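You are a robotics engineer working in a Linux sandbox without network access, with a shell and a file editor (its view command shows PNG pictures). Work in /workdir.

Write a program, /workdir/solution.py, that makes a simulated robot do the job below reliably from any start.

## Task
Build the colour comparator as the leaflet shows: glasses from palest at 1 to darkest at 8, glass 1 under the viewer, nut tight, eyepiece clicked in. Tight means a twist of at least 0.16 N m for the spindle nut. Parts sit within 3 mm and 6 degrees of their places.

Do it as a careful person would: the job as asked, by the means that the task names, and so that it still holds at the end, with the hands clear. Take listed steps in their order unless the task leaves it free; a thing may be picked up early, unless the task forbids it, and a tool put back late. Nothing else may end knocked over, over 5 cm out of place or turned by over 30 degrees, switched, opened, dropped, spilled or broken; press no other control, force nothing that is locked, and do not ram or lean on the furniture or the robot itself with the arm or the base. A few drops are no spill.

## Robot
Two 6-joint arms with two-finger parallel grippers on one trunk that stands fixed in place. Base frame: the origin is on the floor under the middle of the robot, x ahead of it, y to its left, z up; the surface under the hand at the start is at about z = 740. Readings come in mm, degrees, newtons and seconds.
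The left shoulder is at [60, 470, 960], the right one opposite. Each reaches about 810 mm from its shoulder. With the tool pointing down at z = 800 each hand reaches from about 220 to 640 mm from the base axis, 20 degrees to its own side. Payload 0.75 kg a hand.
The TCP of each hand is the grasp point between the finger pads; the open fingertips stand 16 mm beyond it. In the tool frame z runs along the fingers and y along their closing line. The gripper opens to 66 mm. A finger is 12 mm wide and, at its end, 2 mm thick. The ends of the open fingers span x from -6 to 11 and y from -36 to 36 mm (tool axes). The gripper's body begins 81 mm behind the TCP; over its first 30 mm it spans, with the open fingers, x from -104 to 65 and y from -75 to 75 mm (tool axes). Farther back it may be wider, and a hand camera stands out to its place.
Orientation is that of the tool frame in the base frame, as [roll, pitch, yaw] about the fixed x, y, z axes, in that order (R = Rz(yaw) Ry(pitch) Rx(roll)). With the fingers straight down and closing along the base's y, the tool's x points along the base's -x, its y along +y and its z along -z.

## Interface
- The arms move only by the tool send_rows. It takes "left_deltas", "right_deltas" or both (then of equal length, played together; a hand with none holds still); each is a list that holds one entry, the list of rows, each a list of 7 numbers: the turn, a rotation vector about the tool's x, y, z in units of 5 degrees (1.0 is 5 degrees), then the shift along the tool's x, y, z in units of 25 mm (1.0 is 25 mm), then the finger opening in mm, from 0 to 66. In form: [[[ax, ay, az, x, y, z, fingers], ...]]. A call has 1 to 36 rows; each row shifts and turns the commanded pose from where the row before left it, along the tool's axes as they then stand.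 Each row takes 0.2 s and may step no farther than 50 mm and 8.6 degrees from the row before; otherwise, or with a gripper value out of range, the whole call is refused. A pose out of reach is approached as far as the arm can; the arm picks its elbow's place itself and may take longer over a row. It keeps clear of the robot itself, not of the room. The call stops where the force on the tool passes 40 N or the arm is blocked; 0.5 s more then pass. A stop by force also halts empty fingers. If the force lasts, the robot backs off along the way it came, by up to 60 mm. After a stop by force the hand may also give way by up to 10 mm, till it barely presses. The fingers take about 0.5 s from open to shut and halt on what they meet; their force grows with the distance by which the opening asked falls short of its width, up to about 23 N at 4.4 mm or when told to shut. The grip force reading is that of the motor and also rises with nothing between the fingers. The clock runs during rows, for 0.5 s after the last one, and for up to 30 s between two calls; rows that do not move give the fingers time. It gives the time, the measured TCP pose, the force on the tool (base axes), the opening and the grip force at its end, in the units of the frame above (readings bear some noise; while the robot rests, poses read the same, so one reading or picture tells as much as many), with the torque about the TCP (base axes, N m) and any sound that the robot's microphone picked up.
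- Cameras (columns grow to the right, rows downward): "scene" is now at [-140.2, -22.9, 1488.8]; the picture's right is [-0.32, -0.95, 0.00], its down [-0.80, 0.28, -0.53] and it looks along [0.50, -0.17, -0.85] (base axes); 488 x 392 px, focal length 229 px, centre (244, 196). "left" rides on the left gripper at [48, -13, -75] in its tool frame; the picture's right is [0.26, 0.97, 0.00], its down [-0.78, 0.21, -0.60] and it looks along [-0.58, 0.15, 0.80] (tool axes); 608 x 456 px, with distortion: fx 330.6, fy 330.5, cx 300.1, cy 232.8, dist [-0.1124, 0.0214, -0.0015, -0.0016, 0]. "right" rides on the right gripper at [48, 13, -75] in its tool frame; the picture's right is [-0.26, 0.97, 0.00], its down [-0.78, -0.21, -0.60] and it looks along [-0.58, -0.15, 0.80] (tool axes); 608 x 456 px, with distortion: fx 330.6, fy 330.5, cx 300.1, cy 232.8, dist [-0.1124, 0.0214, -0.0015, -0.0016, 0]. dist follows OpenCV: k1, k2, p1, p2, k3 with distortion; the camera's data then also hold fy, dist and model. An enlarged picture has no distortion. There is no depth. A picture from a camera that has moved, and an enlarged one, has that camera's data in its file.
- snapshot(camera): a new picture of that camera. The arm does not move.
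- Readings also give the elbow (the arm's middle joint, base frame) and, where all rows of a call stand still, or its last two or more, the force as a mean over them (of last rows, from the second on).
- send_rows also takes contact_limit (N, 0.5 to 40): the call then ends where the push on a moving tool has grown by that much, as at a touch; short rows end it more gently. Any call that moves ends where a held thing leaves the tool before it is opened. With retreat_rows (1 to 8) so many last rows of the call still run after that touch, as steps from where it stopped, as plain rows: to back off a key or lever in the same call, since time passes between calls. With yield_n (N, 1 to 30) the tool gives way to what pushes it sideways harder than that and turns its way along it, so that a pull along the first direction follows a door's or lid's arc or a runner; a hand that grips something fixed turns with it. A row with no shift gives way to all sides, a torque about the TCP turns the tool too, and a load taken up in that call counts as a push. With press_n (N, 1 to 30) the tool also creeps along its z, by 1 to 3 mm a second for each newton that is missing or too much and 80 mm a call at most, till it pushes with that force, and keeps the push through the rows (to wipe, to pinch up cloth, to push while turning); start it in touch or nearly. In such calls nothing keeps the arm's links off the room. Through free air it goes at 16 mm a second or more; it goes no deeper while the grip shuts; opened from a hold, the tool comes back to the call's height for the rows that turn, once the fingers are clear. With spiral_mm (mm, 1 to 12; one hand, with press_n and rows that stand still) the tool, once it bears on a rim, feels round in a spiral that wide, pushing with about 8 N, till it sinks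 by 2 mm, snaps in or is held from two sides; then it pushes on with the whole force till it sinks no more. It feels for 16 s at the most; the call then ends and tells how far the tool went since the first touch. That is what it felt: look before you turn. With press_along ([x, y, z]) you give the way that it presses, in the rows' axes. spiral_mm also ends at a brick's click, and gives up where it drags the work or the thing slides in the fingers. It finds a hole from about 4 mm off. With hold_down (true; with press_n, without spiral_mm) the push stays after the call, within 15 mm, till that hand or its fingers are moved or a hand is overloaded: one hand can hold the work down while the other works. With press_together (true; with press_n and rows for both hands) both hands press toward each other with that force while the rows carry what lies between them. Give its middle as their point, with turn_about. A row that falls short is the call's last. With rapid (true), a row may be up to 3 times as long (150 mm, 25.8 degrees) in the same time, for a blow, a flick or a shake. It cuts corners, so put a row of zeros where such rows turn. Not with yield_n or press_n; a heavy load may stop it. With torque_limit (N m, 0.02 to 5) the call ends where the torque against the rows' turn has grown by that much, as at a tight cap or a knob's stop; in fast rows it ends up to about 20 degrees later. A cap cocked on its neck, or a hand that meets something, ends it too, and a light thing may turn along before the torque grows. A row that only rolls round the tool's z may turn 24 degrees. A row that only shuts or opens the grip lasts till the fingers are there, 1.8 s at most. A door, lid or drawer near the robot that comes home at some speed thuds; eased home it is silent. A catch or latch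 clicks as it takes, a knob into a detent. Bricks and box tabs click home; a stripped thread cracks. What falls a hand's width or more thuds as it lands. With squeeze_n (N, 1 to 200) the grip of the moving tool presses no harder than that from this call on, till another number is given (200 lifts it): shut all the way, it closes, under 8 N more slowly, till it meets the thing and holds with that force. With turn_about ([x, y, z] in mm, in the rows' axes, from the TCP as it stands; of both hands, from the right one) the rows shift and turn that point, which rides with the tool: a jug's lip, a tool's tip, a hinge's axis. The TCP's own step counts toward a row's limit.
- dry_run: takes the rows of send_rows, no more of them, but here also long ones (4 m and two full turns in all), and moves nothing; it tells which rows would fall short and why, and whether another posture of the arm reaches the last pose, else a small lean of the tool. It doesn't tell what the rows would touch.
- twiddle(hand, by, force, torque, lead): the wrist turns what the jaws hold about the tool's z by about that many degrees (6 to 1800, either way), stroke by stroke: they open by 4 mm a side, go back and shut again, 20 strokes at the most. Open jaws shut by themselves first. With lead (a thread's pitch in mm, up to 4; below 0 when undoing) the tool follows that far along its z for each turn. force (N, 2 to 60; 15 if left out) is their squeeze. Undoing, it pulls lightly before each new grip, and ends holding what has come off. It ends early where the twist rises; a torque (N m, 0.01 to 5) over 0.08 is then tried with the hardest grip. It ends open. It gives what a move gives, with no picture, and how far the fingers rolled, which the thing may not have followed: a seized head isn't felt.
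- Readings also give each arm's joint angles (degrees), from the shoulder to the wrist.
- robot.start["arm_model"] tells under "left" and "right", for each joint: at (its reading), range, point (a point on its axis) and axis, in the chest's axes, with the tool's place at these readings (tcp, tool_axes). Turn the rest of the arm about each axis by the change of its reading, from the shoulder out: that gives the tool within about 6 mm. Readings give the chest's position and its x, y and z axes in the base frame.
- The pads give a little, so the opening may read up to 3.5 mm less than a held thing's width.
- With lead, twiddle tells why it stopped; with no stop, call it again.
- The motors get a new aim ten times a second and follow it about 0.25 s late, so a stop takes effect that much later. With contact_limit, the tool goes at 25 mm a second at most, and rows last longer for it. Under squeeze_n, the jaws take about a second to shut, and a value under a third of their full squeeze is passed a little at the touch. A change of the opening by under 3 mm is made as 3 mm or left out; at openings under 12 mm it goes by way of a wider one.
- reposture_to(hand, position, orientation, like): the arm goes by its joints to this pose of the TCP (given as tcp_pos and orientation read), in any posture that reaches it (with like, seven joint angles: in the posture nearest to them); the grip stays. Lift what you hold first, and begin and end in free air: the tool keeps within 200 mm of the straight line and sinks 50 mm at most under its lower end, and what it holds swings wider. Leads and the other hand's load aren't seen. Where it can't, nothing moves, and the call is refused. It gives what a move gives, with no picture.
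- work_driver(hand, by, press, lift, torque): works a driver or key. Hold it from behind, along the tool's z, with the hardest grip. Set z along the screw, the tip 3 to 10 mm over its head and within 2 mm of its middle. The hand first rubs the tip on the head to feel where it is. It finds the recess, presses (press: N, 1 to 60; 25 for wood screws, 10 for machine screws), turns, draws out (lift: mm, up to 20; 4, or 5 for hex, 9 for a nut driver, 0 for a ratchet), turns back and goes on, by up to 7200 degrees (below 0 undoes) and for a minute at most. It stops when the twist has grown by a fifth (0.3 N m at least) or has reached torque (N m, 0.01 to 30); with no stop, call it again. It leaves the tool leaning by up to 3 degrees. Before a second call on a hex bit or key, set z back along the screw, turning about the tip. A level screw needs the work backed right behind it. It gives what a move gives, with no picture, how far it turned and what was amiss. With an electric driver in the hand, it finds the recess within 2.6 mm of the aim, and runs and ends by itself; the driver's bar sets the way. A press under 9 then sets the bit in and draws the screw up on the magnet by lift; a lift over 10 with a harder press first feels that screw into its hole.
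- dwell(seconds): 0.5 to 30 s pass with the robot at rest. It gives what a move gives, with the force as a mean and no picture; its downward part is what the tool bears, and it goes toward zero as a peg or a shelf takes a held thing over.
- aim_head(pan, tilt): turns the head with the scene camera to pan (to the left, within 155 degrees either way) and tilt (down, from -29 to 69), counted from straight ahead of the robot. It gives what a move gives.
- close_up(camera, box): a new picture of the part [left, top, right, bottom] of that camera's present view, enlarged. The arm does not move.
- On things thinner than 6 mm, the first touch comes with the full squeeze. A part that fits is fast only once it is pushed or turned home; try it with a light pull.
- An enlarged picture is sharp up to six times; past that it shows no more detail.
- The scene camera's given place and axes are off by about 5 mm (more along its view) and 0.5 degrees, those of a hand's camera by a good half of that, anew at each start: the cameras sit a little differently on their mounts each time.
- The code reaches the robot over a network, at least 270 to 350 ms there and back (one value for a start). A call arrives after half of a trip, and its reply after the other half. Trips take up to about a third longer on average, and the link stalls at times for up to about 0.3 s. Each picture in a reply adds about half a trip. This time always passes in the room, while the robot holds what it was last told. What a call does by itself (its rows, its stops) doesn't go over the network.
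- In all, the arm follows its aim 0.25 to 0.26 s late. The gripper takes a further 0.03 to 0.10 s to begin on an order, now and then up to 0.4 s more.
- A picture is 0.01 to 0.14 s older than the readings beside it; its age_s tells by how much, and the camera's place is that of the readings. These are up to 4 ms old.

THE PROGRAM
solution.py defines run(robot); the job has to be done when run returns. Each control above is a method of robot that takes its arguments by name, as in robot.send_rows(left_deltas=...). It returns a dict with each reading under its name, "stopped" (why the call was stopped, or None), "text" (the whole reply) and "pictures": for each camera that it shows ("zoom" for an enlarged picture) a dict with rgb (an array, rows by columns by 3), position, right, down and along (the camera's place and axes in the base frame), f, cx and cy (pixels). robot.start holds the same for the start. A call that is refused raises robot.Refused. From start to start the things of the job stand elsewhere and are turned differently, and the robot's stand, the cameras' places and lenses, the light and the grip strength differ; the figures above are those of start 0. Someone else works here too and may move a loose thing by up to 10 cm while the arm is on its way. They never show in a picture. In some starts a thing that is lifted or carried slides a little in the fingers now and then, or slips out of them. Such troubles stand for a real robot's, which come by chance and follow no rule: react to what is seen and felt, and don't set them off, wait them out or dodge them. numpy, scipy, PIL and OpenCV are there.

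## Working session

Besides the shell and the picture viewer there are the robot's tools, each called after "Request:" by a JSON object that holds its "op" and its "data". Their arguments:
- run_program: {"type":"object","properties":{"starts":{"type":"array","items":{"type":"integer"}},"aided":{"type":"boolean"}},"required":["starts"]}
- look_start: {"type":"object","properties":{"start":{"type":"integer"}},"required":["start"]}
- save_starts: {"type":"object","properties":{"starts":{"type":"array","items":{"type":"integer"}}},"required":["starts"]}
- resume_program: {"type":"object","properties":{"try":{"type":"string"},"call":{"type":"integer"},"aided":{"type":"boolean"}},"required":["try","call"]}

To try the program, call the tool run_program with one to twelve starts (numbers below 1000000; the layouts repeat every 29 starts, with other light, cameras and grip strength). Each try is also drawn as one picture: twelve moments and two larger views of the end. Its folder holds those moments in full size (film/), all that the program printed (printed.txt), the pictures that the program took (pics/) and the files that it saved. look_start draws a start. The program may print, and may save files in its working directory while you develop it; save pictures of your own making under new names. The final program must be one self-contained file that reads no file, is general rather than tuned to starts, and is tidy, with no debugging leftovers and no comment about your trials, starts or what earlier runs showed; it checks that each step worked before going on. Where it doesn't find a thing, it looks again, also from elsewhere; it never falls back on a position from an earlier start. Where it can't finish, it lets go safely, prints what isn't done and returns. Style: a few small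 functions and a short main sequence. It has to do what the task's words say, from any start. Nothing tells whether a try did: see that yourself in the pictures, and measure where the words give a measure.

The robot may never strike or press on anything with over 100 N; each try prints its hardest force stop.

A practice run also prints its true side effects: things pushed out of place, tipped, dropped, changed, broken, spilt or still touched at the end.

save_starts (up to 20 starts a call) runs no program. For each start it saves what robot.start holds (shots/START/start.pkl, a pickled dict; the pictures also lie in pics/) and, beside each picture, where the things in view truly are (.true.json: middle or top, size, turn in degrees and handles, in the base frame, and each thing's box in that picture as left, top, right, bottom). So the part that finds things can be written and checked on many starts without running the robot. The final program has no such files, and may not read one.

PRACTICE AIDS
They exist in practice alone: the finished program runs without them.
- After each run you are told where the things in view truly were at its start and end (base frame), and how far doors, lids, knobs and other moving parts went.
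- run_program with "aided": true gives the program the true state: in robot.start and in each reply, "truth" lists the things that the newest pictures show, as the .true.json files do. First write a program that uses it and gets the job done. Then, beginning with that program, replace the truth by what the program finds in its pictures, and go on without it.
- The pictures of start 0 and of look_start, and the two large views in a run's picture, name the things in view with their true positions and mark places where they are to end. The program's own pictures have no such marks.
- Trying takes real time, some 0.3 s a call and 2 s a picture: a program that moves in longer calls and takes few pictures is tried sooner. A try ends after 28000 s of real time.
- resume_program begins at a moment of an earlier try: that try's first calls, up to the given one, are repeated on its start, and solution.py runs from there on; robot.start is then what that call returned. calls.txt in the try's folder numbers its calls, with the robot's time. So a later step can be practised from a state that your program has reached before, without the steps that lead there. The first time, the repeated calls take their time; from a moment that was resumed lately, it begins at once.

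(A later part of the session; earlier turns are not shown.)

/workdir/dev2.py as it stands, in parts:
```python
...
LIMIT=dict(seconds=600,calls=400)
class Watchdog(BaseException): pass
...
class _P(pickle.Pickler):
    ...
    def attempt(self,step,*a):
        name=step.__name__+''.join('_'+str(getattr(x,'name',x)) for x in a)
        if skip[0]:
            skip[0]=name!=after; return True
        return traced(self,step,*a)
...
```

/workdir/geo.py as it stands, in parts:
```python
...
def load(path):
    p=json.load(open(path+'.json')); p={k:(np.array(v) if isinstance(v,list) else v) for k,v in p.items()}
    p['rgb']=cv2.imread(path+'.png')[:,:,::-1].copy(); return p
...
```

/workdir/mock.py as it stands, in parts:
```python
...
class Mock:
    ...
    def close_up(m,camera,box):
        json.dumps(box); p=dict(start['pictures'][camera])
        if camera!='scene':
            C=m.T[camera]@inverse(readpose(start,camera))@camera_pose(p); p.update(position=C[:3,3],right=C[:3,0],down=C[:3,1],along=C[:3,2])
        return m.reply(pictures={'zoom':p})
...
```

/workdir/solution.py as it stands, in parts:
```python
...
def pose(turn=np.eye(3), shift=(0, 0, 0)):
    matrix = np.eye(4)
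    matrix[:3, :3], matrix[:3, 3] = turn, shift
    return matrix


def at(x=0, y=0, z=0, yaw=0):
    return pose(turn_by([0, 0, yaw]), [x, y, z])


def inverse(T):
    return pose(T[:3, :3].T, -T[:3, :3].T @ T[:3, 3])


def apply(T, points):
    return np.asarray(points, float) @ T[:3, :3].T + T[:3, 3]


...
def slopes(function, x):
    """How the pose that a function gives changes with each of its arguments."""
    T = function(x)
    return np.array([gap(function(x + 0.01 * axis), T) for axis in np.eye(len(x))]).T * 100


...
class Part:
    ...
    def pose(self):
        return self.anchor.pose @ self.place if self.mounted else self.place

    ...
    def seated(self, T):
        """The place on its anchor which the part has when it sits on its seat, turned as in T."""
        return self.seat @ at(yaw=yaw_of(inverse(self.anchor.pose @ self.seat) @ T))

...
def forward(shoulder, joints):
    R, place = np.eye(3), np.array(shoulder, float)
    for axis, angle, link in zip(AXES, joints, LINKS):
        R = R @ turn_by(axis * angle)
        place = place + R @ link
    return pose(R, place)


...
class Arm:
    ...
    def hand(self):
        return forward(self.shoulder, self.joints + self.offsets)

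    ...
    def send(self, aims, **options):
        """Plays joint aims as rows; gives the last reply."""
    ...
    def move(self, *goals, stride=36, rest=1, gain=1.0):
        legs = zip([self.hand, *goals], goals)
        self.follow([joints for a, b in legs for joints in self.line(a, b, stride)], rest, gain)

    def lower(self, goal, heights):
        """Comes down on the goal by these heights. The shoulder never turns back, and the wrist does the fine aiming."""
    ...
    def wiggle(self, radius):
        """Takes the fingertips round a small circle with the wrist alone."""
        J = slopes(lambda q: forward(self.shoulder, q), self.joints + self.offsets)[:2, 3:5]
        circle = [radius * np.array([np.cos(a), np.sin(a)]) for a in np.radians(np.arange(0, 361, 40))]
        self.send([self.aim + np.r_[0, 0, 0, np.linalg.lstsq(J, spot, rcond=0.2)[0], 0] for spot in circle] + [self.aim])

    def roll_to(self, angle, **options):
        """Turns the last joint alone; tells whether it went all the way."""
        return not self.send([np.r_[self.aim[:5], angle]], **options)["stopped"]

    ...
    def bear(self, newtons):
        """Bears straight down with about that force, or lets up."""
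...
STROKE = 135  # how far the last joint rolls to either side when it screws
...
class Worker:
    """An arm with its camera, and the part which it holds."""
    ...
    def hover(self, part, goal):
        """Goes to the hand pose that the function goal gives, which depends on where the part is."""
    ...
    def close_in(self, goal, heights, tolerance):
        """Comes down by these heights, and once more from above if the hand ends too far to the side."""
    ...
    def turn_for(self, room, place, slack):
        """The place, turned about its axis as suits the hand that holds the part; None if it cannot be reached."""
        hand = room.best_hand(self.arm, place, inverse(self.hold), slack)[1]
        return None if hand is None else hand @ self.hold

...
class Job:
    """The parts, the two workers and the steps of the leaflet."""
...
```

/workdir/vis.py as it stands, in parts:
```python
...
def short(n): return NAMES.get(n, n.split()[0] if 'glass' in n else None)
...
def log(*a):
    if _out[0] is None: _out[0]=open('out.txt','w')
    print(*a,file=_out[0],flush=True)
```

```bash
cd /workdir && ls -d tmp/src* ; for d in tmp/src_*; do echo "== $d"; grep -h -A16 "def start_thread" $d/*.py | head -20; done 2>/dev/null | head -90; grep -rn "pull" runs/03[3-7]*/out.txt | head
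```

```text
tmp/src_035
tmp/src_038
tmp/src_039
tmp/src_040
tmp/src_v1
== tmp/src_035
== tmp/src_038
    def start_thread(self):
        """Presses the nut on the spindle and gives it a first turn, so that it stays there."""
        arm = self.arm
        arm.bear(7)
        log("  pressed", arm.hand[:3, 3], arm.force)
        arm.wiggle(1.2)
        arm.roll_to(STROKE, torque_limit=0.2)
        log("  rolled", arm.hand[:3, 3], arm.force, arm.twist)

    def check_seat(self, part):
        """Makes sure by a picture of both that the part sits on its anchor; in doubt it looks again from elsewhere."""
        place, located = None, False
        for vantage in [None, *VANTAGES[:3]]:
            if vantage:
                self.face(part.pose[:3, 3], *vantage)
            view = self.view(part, part.anchor)
            with contextlib.suppress(Trouble):
== tmp/src_039
    def start_thread(self):
        """Presses the nut on the spindle and gives it a first turn, so that it stays there."""
        arm = self.arm
        arm.bear(7)
        log("  pressed", arm.hand[:3, 3], arm.force)
        arm.wiggle(1.2)
        arm.roll_to(STROKE, torque_limit=0.2)
        log("  rolled", arm.hand[:3, 3], arm.force, arm.twist)

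    def check_seat(self, part):
        """Makes sure by a picture of both that the part sits on its anchor; in doubt it looks again from elsewhere."""
        place, located = None, False
        for vantage in [None, *VANTAGES[:3]]:
            if vantage:
                self.face(part.pose[:3, 3], *vantage)
            view = self.view(part, part.anchor)
            with contextlib.suppress(Trouble):
== tmp/src_040
    def start_thread(self):
        """Presses the nut on the spindle and gives it a first turn, so that it stays there."""
        arm = self.arm
        arm.bear(7)
        log("  pressed", arm.hand[:3, 3], arm.force)
        arm.wiggle(1.2)
        arm.roll_to(STROKE, torque_limit=0.2)
        log("  rolled", arm.hand[:3, 3], arm.force, arm.twist)

    def check_seat(self, part):
        """Makes sure by a picture of both that the part sits on its anchor; in doubt it looks again from elsewhere."""
        place, located = None, False
        for vantage in [None, *VANTAGES[:3]]:
            if vantage:
                self.face(part.pose[:3, 3], *vantage)
            view = self.view(part, part.anchor)
            with contextlib.suppress(Trouble):
== tmp/src_v1
runs/037_start14/out.txt:174:  pulled [ 0.11  0.31  3.29 -0.08  0.11  0.11] [ 1.6  1.  -6.8]
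runs/037_start14/out.txt:253:  pulled [-0.3   0.2   0.7   0.01  0.1  -0.  ] [13.7  9.9 -8.4]
runs/037_start14/out.txt:319:  pulled [-2.51 -1.59  4.74 -0.5   0.78  0.  ] [-0.4 -0.6 -6.7]
```

```bash
cd /workdir && for s in 40 42 45 49; do echo "=== $s"; grep -n -B14 -A2 "TROUBLE" runs/040_start$s/out.txt | grep -v "^[0-9]*-       \|find" | cut -c1-170; done
```

```text
=== 40
604-     lower 0.5 [-0.86  1.21  3.72 -0.42 -0.8  -0.92] [1.5 9.1 4.7]
605-     lower -1.5 [-0.21  0.86  3.93 -0.74 -1.31 -0.81] [-1.8  0.4  5.1]
606-  fit118 base     share 0.99 n 101 inn [-0.1 -0.1  0.2  0.  -0.2  0. ] sd [4.4 4.4 1.6 0.4 0.4 3. ] 0.3s
607-  fit119 viewer   share 0.84 n 172 inn [ 0.  -0.5  0.1  1.3  5.4 -1.4] sd [1.5 1.5 3.  2.5 2.5 3. ] 0.5s
608-  seat viewer [-0.03  0.49  0.09] tilt 5.6 yaw -1.4
609-  fit120 base     share 0.83 n 262 inn [ 1.1  1.8  0.8 -0.1 -0.3 -0.2] sd [4.9 5.4 5.  0.6 0.5 3. ] 0.5s
610-  fit121 viewer   share 0.86 n 233 inn [ 0.8  0.4 -0.5  0.9  5.2 -1.6] sd [1.5 1.5 3.  2.5 2.5 3. ] 0.5s
611-  seat viewer [-0.81 -0.41 -0.53] tilt 5.3 yaw -1.5
612-  fit122 base     share 0.94 n 251 inn [-0.4  0.9  0.   0.1 -0.1  0.1] sd [4.6 4.5 2.  0.4 0.4 3. ] 0.4s
613-  fit123 viewer   share 0.86 n 248 inn [ 0.4 -0.2 -0.5  1.   5.1 -1.5] sd [1.5 1.5 3.  2.5 2.5 3. ] 0.5s
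614-  seat viewer [-0.41  0.19 -0.49] tilt 5.2 yaw -1.5
615-  fit124 base     share 0.93 n 244 inn [-0.2 -0.5 -0.2  0.6 -0.2  0. ] sd [4.5 4.5 1.6 0.4 0.4 3. ] 0.4s
616-  fit125 viewer   share 0.81 n 248 inn [ 0.7  0.3 -1.3  0.6  5.1 -1.6] sd [1.5 1.5 3.  2.5 2.5 3. ] 0.5s
617-  seat viewer [-0.68 -0.33 -1.34] tilt 5.2 yaw -1.6
618:TROUBLE the viewer does not sit right
=== 42
9-  fit001 base     share 0.76 n 561 inn [ 4.3 -0.1 -4.3 -0.2 -0.4 -0.3] sd [10.  10.  10.   0.4  0.4  1. ] 0.2s
10-  fit002          share 0.98 n 66 inn [ 1.6 -0.1  2.4  0.1  0.2 -0.1] sd [3.5 3.5 3.5 0.4 0.4 0.4] 0.0s
11-  fit003 base     share 0.39 n 415 inn [-31.6 -18.1  -3.7   3.5  -2.9  -5.8] sd [11.3 11.6  8.9  2.3  2.2  4.2] 0.5s
12-  fit004 base     share 0.28 n 497 inn [-19.1 -35.    3.8   3.2  -1.4  -4.8] sd [10.7 12.4  8.9  2.5  1.9  4.1] 0.5s
13-  fit005 base     share 0.41 n 443 inn [-25.2 -15.6  -6.3   2.6  -0.9  -4.8] sd [12.3 10.8  8.9  2.   2.4  4.1] 0.5s
14-  fit006 base     share 0.47 n 508 inn [ -5.9 -42.4  -1.2  -0.9  -0.8  -3.4] sd [12.2 13.1  8.2  2.4  2.1  3.9] 0.6s
15-  fit007 base     share 0.36 n 454 inn [-34.  -17.   -4.1   3.1  -1.4  -5.7] sd [12.2 11.1  9.8  2.4  2.2  4.2] 0.5s
16:TROUBLE the left camera does not make out the base
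--
891-  fit040 base     share 0.79 n 255 inn [-0.   0.1  0.   0.1  0.3 -0. ] sd [4.3 4.3 1.2 0.4 0.4 3. ] 0.3s
892-  fit041 filter   share 0.89 n 70 inn [-0.1  0.3 -0.5  0.3  0.3 -0. ] sd [1.5 1.5 3.  2.5 2.5 3. ] 0.2s
893-  seat filter [-0.25  0.15 -0.52] tilt 0.5 yaw -60.0
894-CHECKPOINT mount_filter call 342
895-STEP mount_wheel clock 556.9 call 342 real 729 cpu 88
896-  glance [('shield', 0.029)]
897-  route wheel left (-24, 0) cost 0.7 + 0.8 None
898-  fit042 wheel    share 0.94 n 517 inn [ 2.6 -0.8 -0.5  0.2  0.  -0.1] sd [4.3 4.3 1.3 0.4 0.4 9. ] 0.3s
899-     lower 29.0 [-0.73 -0.15 -0.99 -0.04  0.51 -0.01] [-10.9   5.4   3.2]
900-     lower 19.0 [ 1.44 -0.86  1.15 -0.41 -0.3   0.1 ] [ 4.  -3.2  2.9]
901-     lower 8 [ 1.13 -0.18  0.51 -0.31 -0.27  0.12] [ 2.2 -1.6  3. ]
902-     lower 3 [ 0.15 -0.51 -1.4  -0.4  -0.01 -0.3 ] [-10.6   6.2   4.2]
903-     lower 0.3 [ 0.55 -0.38  0.39 -0.34 -0.09 -0.29] [ 1.1 -1.   4.1]
904-   [355] send_rows STOPPED: stopped in row 7 (left hand): the held thing left the tool; the commanded pose is now the measured one
905:TROUBLE stopped in row 7 (left hand): the held thing left the tool; the commanded pose is now the measured one
=== 45
1064-     lower -1.5 [-0.43 -0.14 -1.46 -0.73  0.62 -0.25] [-10.7 -13.6  -0.2]
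1065-     lower 0.5 [-0.16 -0.42 -0.84 -1.14  0.55 -0.06] [ -9.9 -12.6   0.2]
1066-     lower -1.5 [-0.23 -0.52 -0.94 -1.17  0.69 -0.13] [-10.7 -13.8  -0.2]
1067-     lower 3 [-0.01  0.42  1.88 -0.04  0.03 -0.12] [-4.4 -5.6  3. ]
1068-     lower 0.5 [ 0.02 -0.07  1.25 -0.34  0.08  0.33] [-3.2 -3.4  2.1]
1069-     lower -1.5 [ 0.54  0.6   1.77 -0.12  0.07 -0.04] [-1.2 -1.7  4.3]
1070-  fit117 base     share 1.00 n 78 inn [-0.4 -0.  -0.7  0.  -0.1 -0. ] sd [4.3 4.3 1.4 0.4 0.4 3. ] 0.2s
1071-  fit118 shield   share 0.97 n 148 inn [ 0.5  0.4 -0.5 -0.1  0.1 -0. ] sd [1.5 1.5 3.  2.5 2.5 3. ] 0.5s
1072-  seat shield [ 0.58  0.15 -0.49] tilt 0.1 yaw -30.0
1073-CHECKPOINT mount_shield call 754
1074-STEP mount_viewer clock 1303.4 call 754 real 1759 cpu 92
1075-  glance []
1076-  route viewer right (24, 0) cost 1.6 + 0.6 None
1077-  fit119 viewer   share -0.08 n 138 inn [-0.3 -0.3 -1.   0.   0.2 -1.4] sd [5.8 4.2 2.  0.5 0.6 3. ] 0.1s
1078:TROUBLE the viewer is not where it was
--
1132-  fit130 eyepiece share 0.72 n 116 inn [ 1.1 -1.9  0.1  1.5  1.4 -0.7] sd [3.  3.  5.3 5.7 5.7 3. ] 0.4s
1133-     lower 12 [ 0.37  0.7   1.16  0.31 -0.15  0.24] [-1.3 -2.7  2.7]
1134-     lower 5 [ 0.09  0.38  0.6   0.09 -0.11  0.29] [-0.1 -0.5  3.5]
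1135-     lower 1.5 [ 0.02  0.76 -0.09  0.16 -0.16 -0.02] [-0.1 -0.4  3.9]
1136-     lower 0 [ 0.29  0.36 -0.03 -0.05 -0.24 -0.03] [-3.8 -2.6  6. ]
1137-  route eyepiece right (36, 0) cost 2.3 + 6.7 (array([ 400., -140.,  740.]), 0)
1138-  fit131 eyepiece share 0.39 n 153 inn [ 0.5 -1.8 -2.2  0.3  0.3  0.2] sd [5.  5.  1.5 1.  1.  3. ] 0.1s
1139-  fit132 eyepiece share 0.78 n 141 inn [-1.1 -0.6 -1.8 -0.3 -0.3  0.7] sd [5.  5.  1.5 1.  1.  3. ] 0.1s
1140-  fit133 eyepiece share 0.79 n 141 inn [-1.1 -0.6 -1.8 -0.4 -0.2  0.7] sd [4.3 4.2 1.7 0.9 0.9 3.1] 0.1s
1141-     lower 38 [-0.01 -0.46  0.15  0.4   1.22  0.7 ] [-12.6  -5.2   5.6]
1142-     lower 28 [0.15 0.32 0.03 0.74 1.11 0.5 ] [-3.4 -1.1  3.8]
1143-     lower 8 [-0.29 -0.35  0.04  0.52  0.78  0.09] [-4.  -2.7  4.8]
1144-     lower 3 [ 0.36 -0.1   3.25  0.37  0.79 -0.25] [-12.8  -6.6  12.1]
1145-     lower 0.3 [ 1.93  1.32  5.73  0.23  0.83 -1.01] [-6.3 -4.5 15.8]
1146:TROUBLE the fingers do not get down round the eyepiece
=== 49
391-  tow [ 0 80] cost 17.0, staying inf []
392-  fit019 base     share 0.08 n 261 inn [ 0.9  0.8  0.4 -0.  -0.   0.2] sd [4.3 4.4 1.2 0.4 0.4 3. ] 0.4s
393:TROUBLE the base is not where it was
```

```bash
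cd /workdir && cat vis.py | head -70; python - <<'E'
import json,glob
f=glob.glob('/workdir/shots/3/pics/*scene*.true.json')[0]
for t in json.load(open(f))['things']:
    if 'nut' in t['name'] or 'base' in t['name']: print(t)
E
```

```text
"""dev: load the src parts into one namespace + drawing helpers"""
import glob,pickle,sys,os
_ns=globals()
for _f in sorted(glob.glob('/workdir/src/*.py')): exec(compile(open(_f).read(),_f,'exec'),_ns)
np.set_printoptions(precision=2,suppress=True,linewidth=170)
def undist(p):
    if 'dist' not in p: return p
    K=np.array([[p['f'],0,p['cx']-.5],[0,p['fy'],p['cy']-.5],[0,0,1]]); K2=K.copy(); K2[1,1]=p['f']
    q=dict(p,rgb=cv2.undistort(p['rgb'],K,np.array(p['dist'],float),None,K2)); del q['dist']; return q
def overlay(view,items,img=None,scale=1,text=''):
    if img is None: img=cv2.resize(view.rgb[:,:,::-1],None,fx=scale,fy=scale,interpolation=cv2.INTER_CUBIC)
    for k,(shape,T) in enumerate(items):
        _,px,_=view.outline(shape,T)
        for u in px: cv2.circle(img,tuple(int(round(v)) for v in (u+.5)*scale-.5),1,[(0,255,0),(255,0,255),(0,255,255)][k%3],-1)
    if text: cv2.putText(img,text,(3,30),0,.5,(0,0,255),1)
    return img
def grid(ims,cols,fn='/workdir/tmp/m.png',scale=1):
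    h=max(i.shape[0] for i in ims); w=max(i.shape[1] for i in ims); rows=(len(ims)+cols-1)//cols
    M=np.zeros((rows*h,cols*w,3),np.uint8)
    for k,i in enumerate(ims): M[(k//cols)*h:(k//cols)*h+i.shape[0],(k%cols)*w:(k%cols)*w+i.shape[1]]=i
    if scale!=1: M=cv2.resize(M,None,fx=scale,fy=scale,interpolation=cv2.INTER_AREA)
    cv2.imwrite(fn,M)
def readpose(r,h): return pose(Rotation.from_euler('xyz',r[h+'_orientation'],degrees=True).as_matrix(), r[h+'_tcp_pos'])
NAMES={'comparator base':'base','daylight filter':'filter','colour wheel':'wheel','wheel cover':'cover','sample cell':'cell','light shield':'shield','prism viewer':'viewer','spindle nut':'nut','eyepiece':'eyepiece'}
def short(n): return NAMES.get(n, n.split()[0] if 'glass' in n else None)
def true_pose(t,part):
    if abs(t['tilt'])>45: return at(*t['centre'],t['yaw']+180)@pose(turn_by([0,t['tilt'],0]))@at(z=-part.height/2)
    return at(*t['centre'][:2],t['foot_top_z'][0],t['yaw'])
def trace_fits(folder='.',save=True,log=print):
    """logs every View.fit, saves an overlay and the data for replays"""
    orig=View.fit; n=[0]
    def fit(self,shape,expected,spread,*more,**named):
        import time; t=time.process_time(); T,share,I=orig(self,shape,expected,spread,*more,**named); n[0]+=1
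        log('  fit%03d %-8s share %.2f n %d'%(n[0],getattr(shape,'name',''),share,len(self.outline(shape,T)[0])),'inn',gap(T,expected).round(1),'sd',np.sqrt(np.diag(spread)).round(1),'%.1fs'%(time.process_time()-t))
        if save:
            cv2.imwrite(f'{folder}/fit{n[0]:03d}.jpg',overlay(self,[(shape,T)],text='%d %.2f'%(n[0],share)))
            pickle.dump(dict(png=cv2.imencode('.png',self.rgb)[1],f=self.f,centre=self.centre,camera=self.camera,screens=[(s.corners,P) for s,P in self.screens],name=getattr(shape,'name',''),expected=expected,spread=spread,T=T,share=share),open(f'{folder}/fit{n[0]:03d}.pkl','wb'))
        return T,share,I
    View.fit=fit
def load_fit(path):
    d=pickle.load(open(path,'rb'))
    d['view']=View(dict(rgb=cv2.imdecode(d['png'],1),f=d['f'],cx=d['centre'][0]+.5,cy=d['centre'][1]+.5),d['camera'],[(Solid(c),P) for c,P in d['screens']])
    return d
_ki=Kit.__init__
def _named(P):
    _ki(P)
    for n,p in P.items(): p.shape.name=n
Kit.__init__=_named; make_parts=Kit

_out=[None]
def log(*a):
    if _out[0] is None: _out[0]=open('out.txt','w')
    print(*a,file=_out[0],flush=True)
{'name': 'comparator base', 'centre': [508.0, -32.0, 792.0], 'size': [210.0, 132.0, 104.0], 'yaw': -106.0, 'tilt': 0, 'foot_top_z': [740.0, 844.0], 'box': [206, 175, 260, 209]}
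{'name': 'spindle nut', 'centre': [269.0, -29.0, 748.0], 'size': [28.0, 28.0, 15.0], 'yaw': -73.0, 'tilt': 0, 'foot_top_z': [740.0, 755.0], 'box': [234, 237, 242, 245]}
```

```bash
cd /workdir
cat > exp_nut.py <<'E'
import sys; sys.path.insert(0,'/workdir')
import dev2, vis
from vis import *
dev2.LIMIT.update(seconds=1100,calls=620)
def true_offset(w):
    r=w.arm.robot.close_up(camera=w.arm.side,box=[0,0,608,456])
    T={short(t['name']):t for t in r.get('truth',[])}
    if 'nut' not in T or 'base' not in T: return None
    b,n=T['base'],T['nut']
    s=apply(at(*b['centre'],b['yaw']),[-40,0,0])
    return np.r_[np.array(n['centre'][:2])-s[:2],n['foot_top_z'][0]-740,n['tilt']].round(1)
def insert(self,room):
    part,arm=self.held,self.arm
    place=self.turn_for(room,part.anchor.pose@part.seat,8); seat=part.seated(place)
    rng=np.random.default_rng(int(abs(arm.hand[0,3])*10))
    for trial,r in enumerate([3,3,4.5,4.5,2,2,6,0,3.7,3.7]):
        a=rng.uniform(0,6.28) if trial%2==0 else a
        off=at(r*np.cos(a),r*np.sin(a))
        above=lambda h: at(z=h)@off@part.anchor.pose@seat@inverse(self.hold)
        est=lambda: (inverse(at(*(part.anchor.pose@seat)[:3,3]))@arm.hand@self.hold)[:3,3].round(1)
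        self.hover(part.anchor,lambda: above(part.depth+20))
        self.close_in(above(part.depth),[12,8,5,2.5],1.8)
        arm.lower(above(part.depth),[0.5])
        j6=arm.aim[5]
        if trial%2==0:
            arm.bear(7); t0=true_offset(self); e0=est(); arm.wiggle(1.2); t1=None;e1=est()
        else:
            arm.bear(3); t0=true_offset(self); e0=est(); arm.wiggle(2.5); arm.wiggle(4.5); t1=true_offset(self); e1=est(); arm.bear(7)
        f=arm.force[2]
        arm.roll_to(STROKE,torque_limit=0.2); t2=true_offset(self); e2=est(); tw=arm.twist
        arm.bear(0); e3=est()
        J=slopes(lambda q: forward(arm.shoulder,q),arm.joints+arm.offsets)[:2,3:5]; aim=arm.aim; spots=[]
        for spot in ([5,0],[-5,0],[0,5],[0,-5],[0,0]):
            goal=aim+np.r_[0,0,0,np.linalg.lstsq(J,spot,rcond=0.2)[0],0]
            arm.send([goal,goal]); spots.append(arm.hand[:2,3])
        tug=norm(spots[0]-spots[1]),norm(spots[2]-spots[3]); t3=true_offset(self)
        z=arm.hand[2,3]; arm.move(at(z=9)@arm.hand,stride=4,gain=0); rise=arm.hand[2,3]-z; t4=true_offset(self)
        log('TRIAL',trial,'r',r,'| land',t0,e0,'| wig',t1,e1,'F %.0f'%f,'| roll',t2,e2,tw,'| tug %.1f %.1f'%tug,t3,'| rise %.1f F %.0f'%(rise,arm.force[2]),t4)
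        arm.bear(0); arm.roll_to(-150); arm.roll_to(j6-20) if False else None
        arm.move(at(z=22)@arm.hand,stride=8); arm.roll_to(j6)
        self.hold=self.hold
        log('   lifted',true_offset(self),arm.width)
    raise dev2.Watchdog('done')
@dev2.dev
def run(robot):
    job=Job(robot); job.attempt(job.get_bearings); job.attempt(job.place_base)
    Worker.insert=insert
    job.attempt(job.bring,job.parts['nut'])
E
echo "import sys; sys.path.insert(0,'/workdir')
from exp_nut import run" > solution.py; python -c "import exp_nut" ; for d in runs/040_* runs/039_*; do echo $d $(grep "STEP mount_filter" $d/out.txt); done
```

```text
runs/040_start31 STEP mount_filter clock 164.0 call 106 real 225 cpu 29
runs/040_start33 STEP mount_filter clock 143.3 call 92 real 195 cpu 25
runs/040_start35 STEP mount_filter clock 230.0 call 160 real 333 cpu 43
runs/040_start36 STEP mount_filter clock 132.4 call 84 real 187 cpu 23
runs/040_start38 STEP mount_filter clock 291.2 call 195 real 390 cpu 51
runs/040_start40 STEP mount_filter clock 91.7 call 59 real 146 cpu 16
runs/040_start42 STEP mount_filter clock 506.2 call 316 real 679 cpu 87
runs/040_start44 STEP mount_filter clock 134.3 call 82 real 187 cpu 26
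runs/040_start45 STEP mount_filter clock 345.7 call 222 real 459 cpu 59
runs/040_start46 STEP mount_filter clock 266.0 call 171 real 368 cpu 48
runs/040_start48 STEP mount_filter clock 86.1 call 58 real 132 cpu 15
runs/040_start49 STEP mount_filter clock 546.7 call 356 real 704 cpu 99
runs/039_start18 STEP mount_filter clock 534.8 call 334 real 716 cpu 111
runs/039_start22 STEP mount_filter clock 478.0 call 292 real 669 cpu 96
runs/039_start25 STEP mount_filter clock 143.8 call 84 real 235 cpu 33
runs/039_start28 STEP mount_filter clock 93.7 call 59 real 174 cpu 24
runs/039_start29 STEP mount_filter clock 91.0 call 59 real 179 cpu 22
runs/039_start30 STEP mount_filter clock 143.6 call 85 real 228 cpu 31
runs/039_start32 STEP mount_filter clock 301.0 call 182 real 427 cpu 74
runs/039_start34 STEP mount_filter clock 188.2 call 115 real 300 cpu 42
runs/039_start37 STEP mount_filter clock 144.6 call 83 real 218 cpu 27
runs/039_start39 STEP mount_filter clock 273.3 call 173 real 386 cpu 59
runs/039_start41 STEP mount_filter clock 93.0 call 59 real 171 cpu 22
runs/039_start43 STEP mount_filter clock 137.5 call 83 real 219 cpu 30
```

Request:
{"op": "run_program", "data": {"starts": [40,48,28,41,29,36], "aided": true}}

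```text
start 40: the program ran to its end; ended at 309 s after 176 calls; force stops 0; side effects: cc nut is still touched; picture: runs/041_start40/film.png
truly, at the start (base frame, mm): comparator base middle [439.0, 80.0, 792.0], turned 177.0 degrees; daylight filter middle [422.0, 365.0, 746.0], turned -17.0 degrees; colour wheel middle [563.0, 372.0, 750.0], turned -17.0 degrees; white glass standard middle [429.0, 287.0, 747.0], turned 106.0 degrees; cream glass standard middle [365.0, 323.0, 747.0], turned 9.0 degrees; yellow glass standard middle [392.0, 479.0, 747.0], turned 115.0 degrees; gold glass standard middle [411.0, -32.0, 747.0], turned 109.0 degrees; orange glass standard middle [347.0, 188.0, 747.0], turned -115.0 degrees; red glass standard middle [347.0, 279.0, 747.0], turned -155.0 degrees; brown glass standard middle [636.0, 79.0, 747.0], turned -79.0 degrees; black glass standard middle [609.0, 173.0, 747.0], turned -145.0 degrees; wheel cover middle [505.0, -161.0, 748.0], turned -30.0 degrees; sample cell middle [487.0, 244.0, 777.0], turned 97.0 degrees; light shield middle [317.0, -127.0, 775.0], turned -19.0 degrees; prism viewer middle [402.0, -338.0, 753.0], turned -23.0 degrees; spindle nut middle [386.0, -96.0, 748.0], turned 36.0 degrees
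truly, at the end (base frame, mm): comparator base middle [437.0, 83.0, 792.0], turned 179.0 degrees; daylight filter middle [422.0, 365.0, 746.0], turned -17.0 degrees; colour wheel middle [563.0, 372.0, 750.0], turned -17.0 degrees; white glass standard middle [429.0, 287.0, 747.0], turned 106.0 degrees; cream glass standard middle [365.0, 323.0, 747.0], turned 9.0 degrees; yellow glass standard middle [392.0, 479.0, 747.0], turned 115.0 degrees; gold glass standard middle [411.0, -32.0, 747.0], turned 109.0 degrees; orange glass standard middle [347.0, 188.0, 747.0], turned -115.0 degrees; red glass standard middle [347.0, 279.0, 747.0], turned -155.0 degrees; brown glass standard middle [636.0, 79.0, 747.0], turned -79.0 degrees; black glass standard middle [609.0, 173.0, 747.0], turned -145.0 degrees; wheel cover middle [505.0, -161.0, 748.0], turned -30.0 degrees; sample cell middle [487.0, 244.0, 777.0], turned 97.0 degrees; light shield middle [317.0, -127.0, 775.0], turned -19.0 degrees; prism viewer middle [402.0, -338.0, 753.0], turned -23.0 degrees; spindle nut middle [478.0, 88.0, 863.0], turned 11.0 degrees
Trouble: the base stands otherwise than was thought.
Trouble: there is no place to put the nut down.
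Trouble: there is no place to put the nut down.
Trouble: there is no place to put the nut down.
Trouble: there is no place to put the nut down.
Trouble: there is no place to put the nut down.
Trouble: there is no place to put the nut down.
Trouble: there is no place to put the nut down.

start 48: the program ran to its end; ended at 323 s after 187 calls; force stops 0; side effects: cc nut is still touched; cc nut does not stay where it was left; picture: runs/041_start48/film.png
truly, at the start (base frame, mm): comparator base middle [459.0, -196.0, 792.0], turned 167.0 degrees; daylight filter middle [278.0, -202.0, 746.0], turned 90.0 degrees; colour wheel middle [525.0, 74.0, 750.0], turned -90.0 degrees; white glass standard middle [286.0, 259.0, 747.0], turned -167.0 degrees; cream glass standard middle [493.0, 263.0, 747.0], turned -25.0 degrees; yellow glass standard middle [289.0, 80.0, 747.0], turned 45.0 degrees; gold glass standard middle [383.0, -72.0, 747.0], turned 11.0 degrees; orange glass standard middle [336.0, -2.0, 747.0], turned 34.0 degrees; red glass standard middle [567.0, -16.0, 747.0], turned -31.0 degrees; brown glass standard middle [457.0, -72.0, 747.0], turned 117.0 degrees; black glass standard middle [396.0, 243.0, 747.0], turned -36.0 degrees; wheel cover middle [588.0, -380.0, 748.0], turned 93.0 degrees; sample cell middle [412.0, -422.0, 777.0], turned 78.0 degrees; light shield middle [415.0, -335.0, 775.0], turned 134.0 degrees; prism viewer middle [345.0, -522.0, 753.0], turned -52.0 degrees; spindle nut middle [294.0, -367.0, 748.0], turned -155.0 degrees
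truly, at the end (base frame, mm): comparator base middle [455.0, -206.0, 792.0], turned 161.0 degrees; daylight filter middle [278.0, -202.0, 746.0], turned 90.0 degrees; colour wheel middle [525.0, 74.0, 750.0], turned -90.0 degrees; white glass standard middle [286.0, 259.0, 747.0], turned -167.0 degrees; cream glass standard middle [493.0, 263.0, 747.0], turned -25.0 degrees; yellow glass standard middle [289.0, 80.0, 747.0], turned 45.0 degrees; gold glass standard middle [383.0, -72.0, 747.0], turned 11.0 degrees; orange glass standard middle [336.0, -2.0, 747.0], turned 34.0 degrees; red glass standard middle [567.0, -16.0, 747.0], turned -31.0 degrees; brown glass standard middle [457.0, -72.0, 747.0], turned 117.0 degrees; black glass standard middle [396.0, 243.0, 747.0], turned -36.0 degrees; wheel cover middle [588.0, -380.0, 748.0], turned 93.0 degrees; sample cell middle [412.0, -422.0, 777.0], turned 78.0 degrees; light shield middle [415.0, -335.0, 775.0], turned 134.0 degrees; prism viewer middle [345.0, -522.0, 753.0], turned -52.0 degrees; spindle nut middle [496.0, -210.0, 870.0], turned -112.0 degrees
Trouble: the nut is not in the fingers.
Trouble: there is no place to put the nut down.
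Trouble: there is no place to put the nut down.
Trouble: there is no place to put the nut down.
Trouble: there is no place to put the nut down.
Trouble: there is no place to put the nut down.
Trouble: there is no place to put the nut down.
Trouble: there is no place to put the nut down.

start 28: the program ran to its end; ended at 910 s after 466 calls; force stops 0; side effects: none; picture: runs/041_start28/film.png
truly, at the start (base frame, mm): comparator base middle [478.0, -29.0, 792.0], turned 4.0 degrees; daylight filter middle [299.0, -89.0, 746.0], turned -89.0 degrees; colour wheel middle [461.0, 149.0, 750.0], turned 126.0 degrees; white glass standard middle [310.0, 33.0, 747.0], turned 166.0 degrees; cream glass standard middle [582.0, 158.0, 747.0], turned 15.0 degrees; yellow glass standard middle [291.0, 163.0, 747.0], turned 145.0 degrees; gold glass standard middle [276.0, -154.0, 747.0], turned 108.0 degrees; orange glass standard middle [236.0, -55.0, 747.0], turned -13.0 degrees; red glass standard middle [281.0, 288.0, 747.0], turned 52.0 degrees; brown glass standard middle [349.0, 260.0, 747.0], turned 63.0 degrees; black glass standard middle [340.0, 99.0, 747.0], turned -151.0 degrees; wheel cover middle [507.0, -295.0, 748.0], turned -173.0 degrees; sample cell middle [292.0, -421.0, 777.0], turned 95.0 degrees; light shield middle [363.0, -198.0, 775.0], turned -105.0 degrees; prism viewer middle [338.0, -342.0, 753.0], turned -2.0 degrees; spindle nut middle [390.0, -133.0, 748.0], turned 95.0 degrees
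truly, at the end (base frame, mm): comparator base middle [478.0, -29.0, 792.0], turned 4.0 degrees; daylight filter middle [299.0, -89.0, 746.0], turned -89.0 degrees; colour wheel middle [461.0, 149.0, 750.0], turned 126.0 degrees; white glass standard middle [310.0, 33.0, 747.0], turned 166.0 degrees; cream glass standard middle [582.0, 158.0, 747.0], turned 15.0 degrees; yellow glass standard middle [291.0, 163.0, 747.0], turned 145.0 degrees; gold glass standard middle [276.0, -154.0, 747.0], turned 108.0 degrees; orange glass standard middle [236.0, -55.0, 747.0], turned -13.0 degrees; red glass standard middle [281.0, 288.0, 747.0], turned 52.0 degrees; brown glass standard middle [349.0, 260.0, 747.0], turned 63.0 degrees; black glass standard middle [340.0, 99.0, 747.0], turned -151.0 degrees; wheel cover middle [507.0, -295.0, 748.0], turned -173.0 degrees; sample cell middle [292.0, -421.0, 777.0], turned 95.0 degrees; light shield middle [363.0, -198.0, 775.0], turned -105.0 degrees; prism viewer middle [338.0, -342.0, 753.0], turned -2.0 degrees; spindle nut middle [439.0, -32.0, 835.0], turned 129.0 degrees
Trouble: the nut is not in the fingers.
Trouble: neither hand can bring the nut.
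Trouble: neither hand can bring the nut.
Trouble: neither hand can bring the nut.
Trouble: neither hand can bring the nut.
Trouble: neither hand can bring the nut.
Trouble: neither hand can bring the nut.
Trouble: neither hand can bring the nut.

start 41: the program ran to its end; ended at 735 s after 429 calls; force stops 0; side effects: none; picture: runs/041_start41/film.png
truly, at the start (base frame, mm): comparator base middle [473.0, -31.0, 792.0], turned 96.0 degrees; daylight filter middle [422.0, -253.0, 746.0], turned 95.0 degrees; colour wheel middle [487.0, 173.0, 750.0], turned -156.0 degrees; cream glass standard middle [629.0, 76.0, 747.0], turned -68.0 degrees; yellow glass standard middle [376.0, 267.0, 747.0], turned -78.0 degrees; gold glass standard middle [597.0, -160.0, 747.0], turned 31.0 degrees; orange glass standard middle [349.0, 30.0, 747.0], turned -108.0 degrees; red glass standard middle [350.0, -25.0, 747.0], turned -155.0 degrees; brown glass standard middle [513.0, -196.0, 747.0], turned 160.0 degrees; black glass standard middle [360.0, 210.0, 747.0], turned 133.0 degrees; wheel cover middle [609.0, -291.0, 748.0], turned 5.0 degrees; sample cell middle [471.0, -351.0, 777.0], turned -65.0 degrees; light shield middle [406.0, -189.0, 775.0], turned 80.0 degrees; prism viewer middle [382.0, -517.0, 753.0], turned 3.0 degrees; spindle nut middle [290.0, 32.0, 748.0], turned -18.0 degrees; eyepiece middle [378.0, -355.0, 754.0], turned 75.0 degrees
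truly, at the end (base frame, mm): comparator base middle [467.0, -43.0, 792.0], turned 91.0 degrees; daylight filter middle [422.0, -253.0, 746.0], turned 95.0 degrees; colour wheel middle [487.0, 173.0, 750.0], turned -156.0 degrees; cream glass standard middle [629.0, 76.0, 747.0], turned -68.0 degrees; yellow glass standard middle [376.0, 267.0, 747.0], turned -78.0 degrees; gold glass standard middle [597.0, -160.0, 747.0], turned 31.0 degrees; orange glass standard middle [349.0, 30.0, 747.0], turned -108.0 degrees; red glass standard middle [350.0, -25.0, 747.0], turned -155.0 degrees; brown glass standard middle [513.0, -196.0, 747.0], turned 160.0 degrees; black glass standard middle [360.0, 210.0, 747.0], turned 133.0 degrees; wheel cover middle [609.0, -291.0, 748.0], turned 5.0 degrees; sample cell middle [471.0, -351.0, 777.0], turned -65.0 degrees; light shield middle [406.0, -189.0, 775.0], turned 80.0 degrees; prism viewer middle [382.0, -517.0, 753.0], turned 3.0 degrees; spindle nut middle [375.0, -104.0, 748.0], turned -18.0 degrees; eyepiece middle [378.0, -355.0, 754.0], turned 75.0 degrees
Trouble: the base stands otherwise than was thought.
Trouble: the base stands otherwise than was thought.
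Trouble: the right hand does not settle over its place.
EXCEPTION ^^^^^^^^^^^^^^^^^^^^^^^^^
  File "/workdir/dev2.py", line 13, in f
    if time.time()-s.t0>LIMIT['seconds'] or len(s.calls)>LIMIT['calls']: raise Watchdog('out of time')
                                                                         ^^^^^^^^^^^^^^^^^^^^^^^^^^^^^
dev2.Watchdog: out of time

start 29: the program ran to its end; ended at 711 s after 384 calls; force stops 0; side effects: none; picture: runs/041_start29/film.png
truly, at the start (base frame, mm): comparator base middle [475.0, -150.0, 792.0], turned -91.0 degrees; daylight filter middle [561.0, -309.0, 746.0], turned -147.0 degrees; colour wheel middle [576.0, 189.0, 750.0], turned -11.0 degrees; white glass standard middle [420.0, 84.0, 747.0], turned -101.0 degrees; cream glass standard middle [395.0, 131.0, 747.0], turned 144.0 degrees; yellow glass standard middle [347.0, 207.0, 747.0], turned 98.0 degrees; gold glass standard middle [548.0, 89.0, 747.0], turned -7.0 degrees; orange glass standard middle [311.0, 265.0, 747.0], turned -155.0 degrees; red glass standard middle [423.0, 31.0, 747.0], turned 32.0 degrees; brown glass standard middle [340.0, -21.0, 747.0], turned -164.0 degrees; black glass standard middle [413.0, 264.0, 747.0], turned -106.0 degrees; wheel cover middle [515.0, -495.0, 748.0], turned 86.0 degrees; sample cell middle [319.0, -115.0, 777.0], turned 134.0 degrees; light shield middle [533.0, -390.0, 775.0], turned 163.0 degrees; prism viewer middle [358.0, -400.0, 753.0], turned 91.0 degrees; spindle nut middle [350.0, -236.0, 748.0], turned -151.0 degrees
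truly, at the end (base frame, mm): comparator base middle [473.0, -152.0, 792.0], turned -90.0 degrees; daylight filter middle [561.0, -309.0, 746.0], turned -147.0 degrees; colour wheel middle [576.0, 189.0, 750.0], turned -11.0 degrees; white glass standard middle [420.0, 84.0, 747.0], turned -101.0 degrees; cream glass standard middle [395.0, 131.0, 747.0], turned 144.0 degrees; yellow glass standard middle [347.0, 207.0, 747.0], turned 98.0 degrees; gold glass standard middle [548.0, 89.0, 747.0], turned -7.0 degrees; orange glass standard middle [311.0, 265.0, 747.0], turned -155.0 degrees; red glass standard middle [423.0, 31.0, 747.0], turned 32.0 degrees; brown glass standard middle [340.0, -21.0, 747.0], turned -164.0 degrees; black glass standard middle [413.0, 264.0, 747.0], turned -106.0 degrees; wheel cover middle [515.0, -495.0, 748.0], turned 86.0 degrees; sample cell middle [319.0, -115.0, 777.0], turned 134.0 degrees; light shield middle [533.0, -390.0, 775.0], turned 163.0 degrees; prism viewer middle [358.0, -400.0, 753.0], turned 91.0 degrees; eyepiece middle [398.0, -523.0, 754.0], turned -110.0 degrees
Trouble: the nut is not in the fingers.
Trouble: neither hand can bring the nut.
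Trouble: neither hand can bring the nut.
Trouble: neither hand can bring the nut.
Trouble: neither hand can bring the nut.
EXCEPTION ^^^^^^^^^^^^^^^^^^^^^^^^^
  File "/workdir/dev2.py", line 13, in f
    if time.time()-s.t0>LIMIT['seconds'] or len(s.calls)>LIMIT['calls']: raise Watchdog('out of time')
                                                                         ^^^^^^^^^^^^^^^^^^^^^^^^^^^^^
dev2.Watchdog: out of time

start 36: the program ran to its end; ended at 725 s after 449 calls; force stops 0; side effects: cc nut is still touched; cc base is still touched; picture: runs/041_start36/film.png
truly, at the start (base frame, mm): comparator base middle [470.0, -50.0, 792.0], turned -83.0 degrees; daylight filter middle [418.0, 142.0, 746.0], turned 102.0 degrees; colour wheel middle [551.0, 270.0, 750.0], turned -119.0 degrees; white glass standard middle [350.0, 422.0, 747.0], turned -70.0 degrees; cream glass standard middle [416.0, 272.0, 747.0], turned -150.0 degrees; yellow glass standard middle [316.0, 71.0, 747.0], turned 87.0 degrees; gold glass standard middle [333.0, 295.0, 747.0], turned -53.0 degrees; orange glass standard middle [412.0, 360.0, 747.0], turned -153.0 degrees; red glass standard middle [605.0, -80.0, 747.0], turned 56.0 degrees; brown glass standard middle [357.0, 164.0, 747.0], turned -104.0 degrees; wheel cover middle [608.0, -309.0, 748.0], turned -146.0 degrees; sample cell middle [430.0, -316.0, 777.0], turned -70.0 degrees; light shield middle [301.0, -38.0, 775.0], turned -126.0 degrees; prism viewer middle [339.0, -455.0, 753.0], turned 97.0 degrees; spindle nut middle [383.0, -263.0, 748.0], turned -168.0 degrees; eyepiece middle [596.0, -424.0, 754.0], turned 174.0 degrees
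truly, at the end (base frame, mm): comparator base middle [411.0, -97.0, 792.0], turned -58.0 degrees; daylight filter middle [418.0, 142.0, 746.0], turned 102.0 degrees; colour wheel middle [551.0, 270.0, 750.0], turned -119.0 degrees; white glass standard middle [350.0, 422.0, 747.0], turned -70.0 degrees; cream glass standard middle [416.0, 272.0, 747.0], turned -150.0 degrees; gold glass standard middle [333.0, 295.0, 747.0], turned -53.0 degrees; orange glass standard middle [412.0, 360.0, 747.0], turned -153.0 degrees; brown glass standard middle [357.0, 164.0, 747.0], turned -104.0 degrees; sample cell middle [430.0, -316.0, 777.0], turned -70.0 degrees; light shield middle [280.0, -48.0, 775.0], turned -125.0 degrees; prism viewer middle [339.0, -455.0, 753.0], turned 97.0 degrees; spindle nut middle [374.0, -58.0, 830.0], turned 177.0 degrees; colour comparator leaflet middle [759.0, 63.0, 873.0], turned -87.0 degrees
Trouble: the nut is not in the fingers.
Trouble: the nut lies the other way round.
EXCEPTION ^^^^^^^^^^^^^^^^^^^^^^^^^
  File "/workdir/dev2.py", line 13, in f
    if time.time()-s.t0>LIMIT['seconds'] or len(s.calls)>LIMIT['calls']: raise Watchdog('out of time')
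                                                                         ^^^^^^^^^^^^^^^^^^^^^^^^^^^^^
dev2.Watchdog: out of time
```

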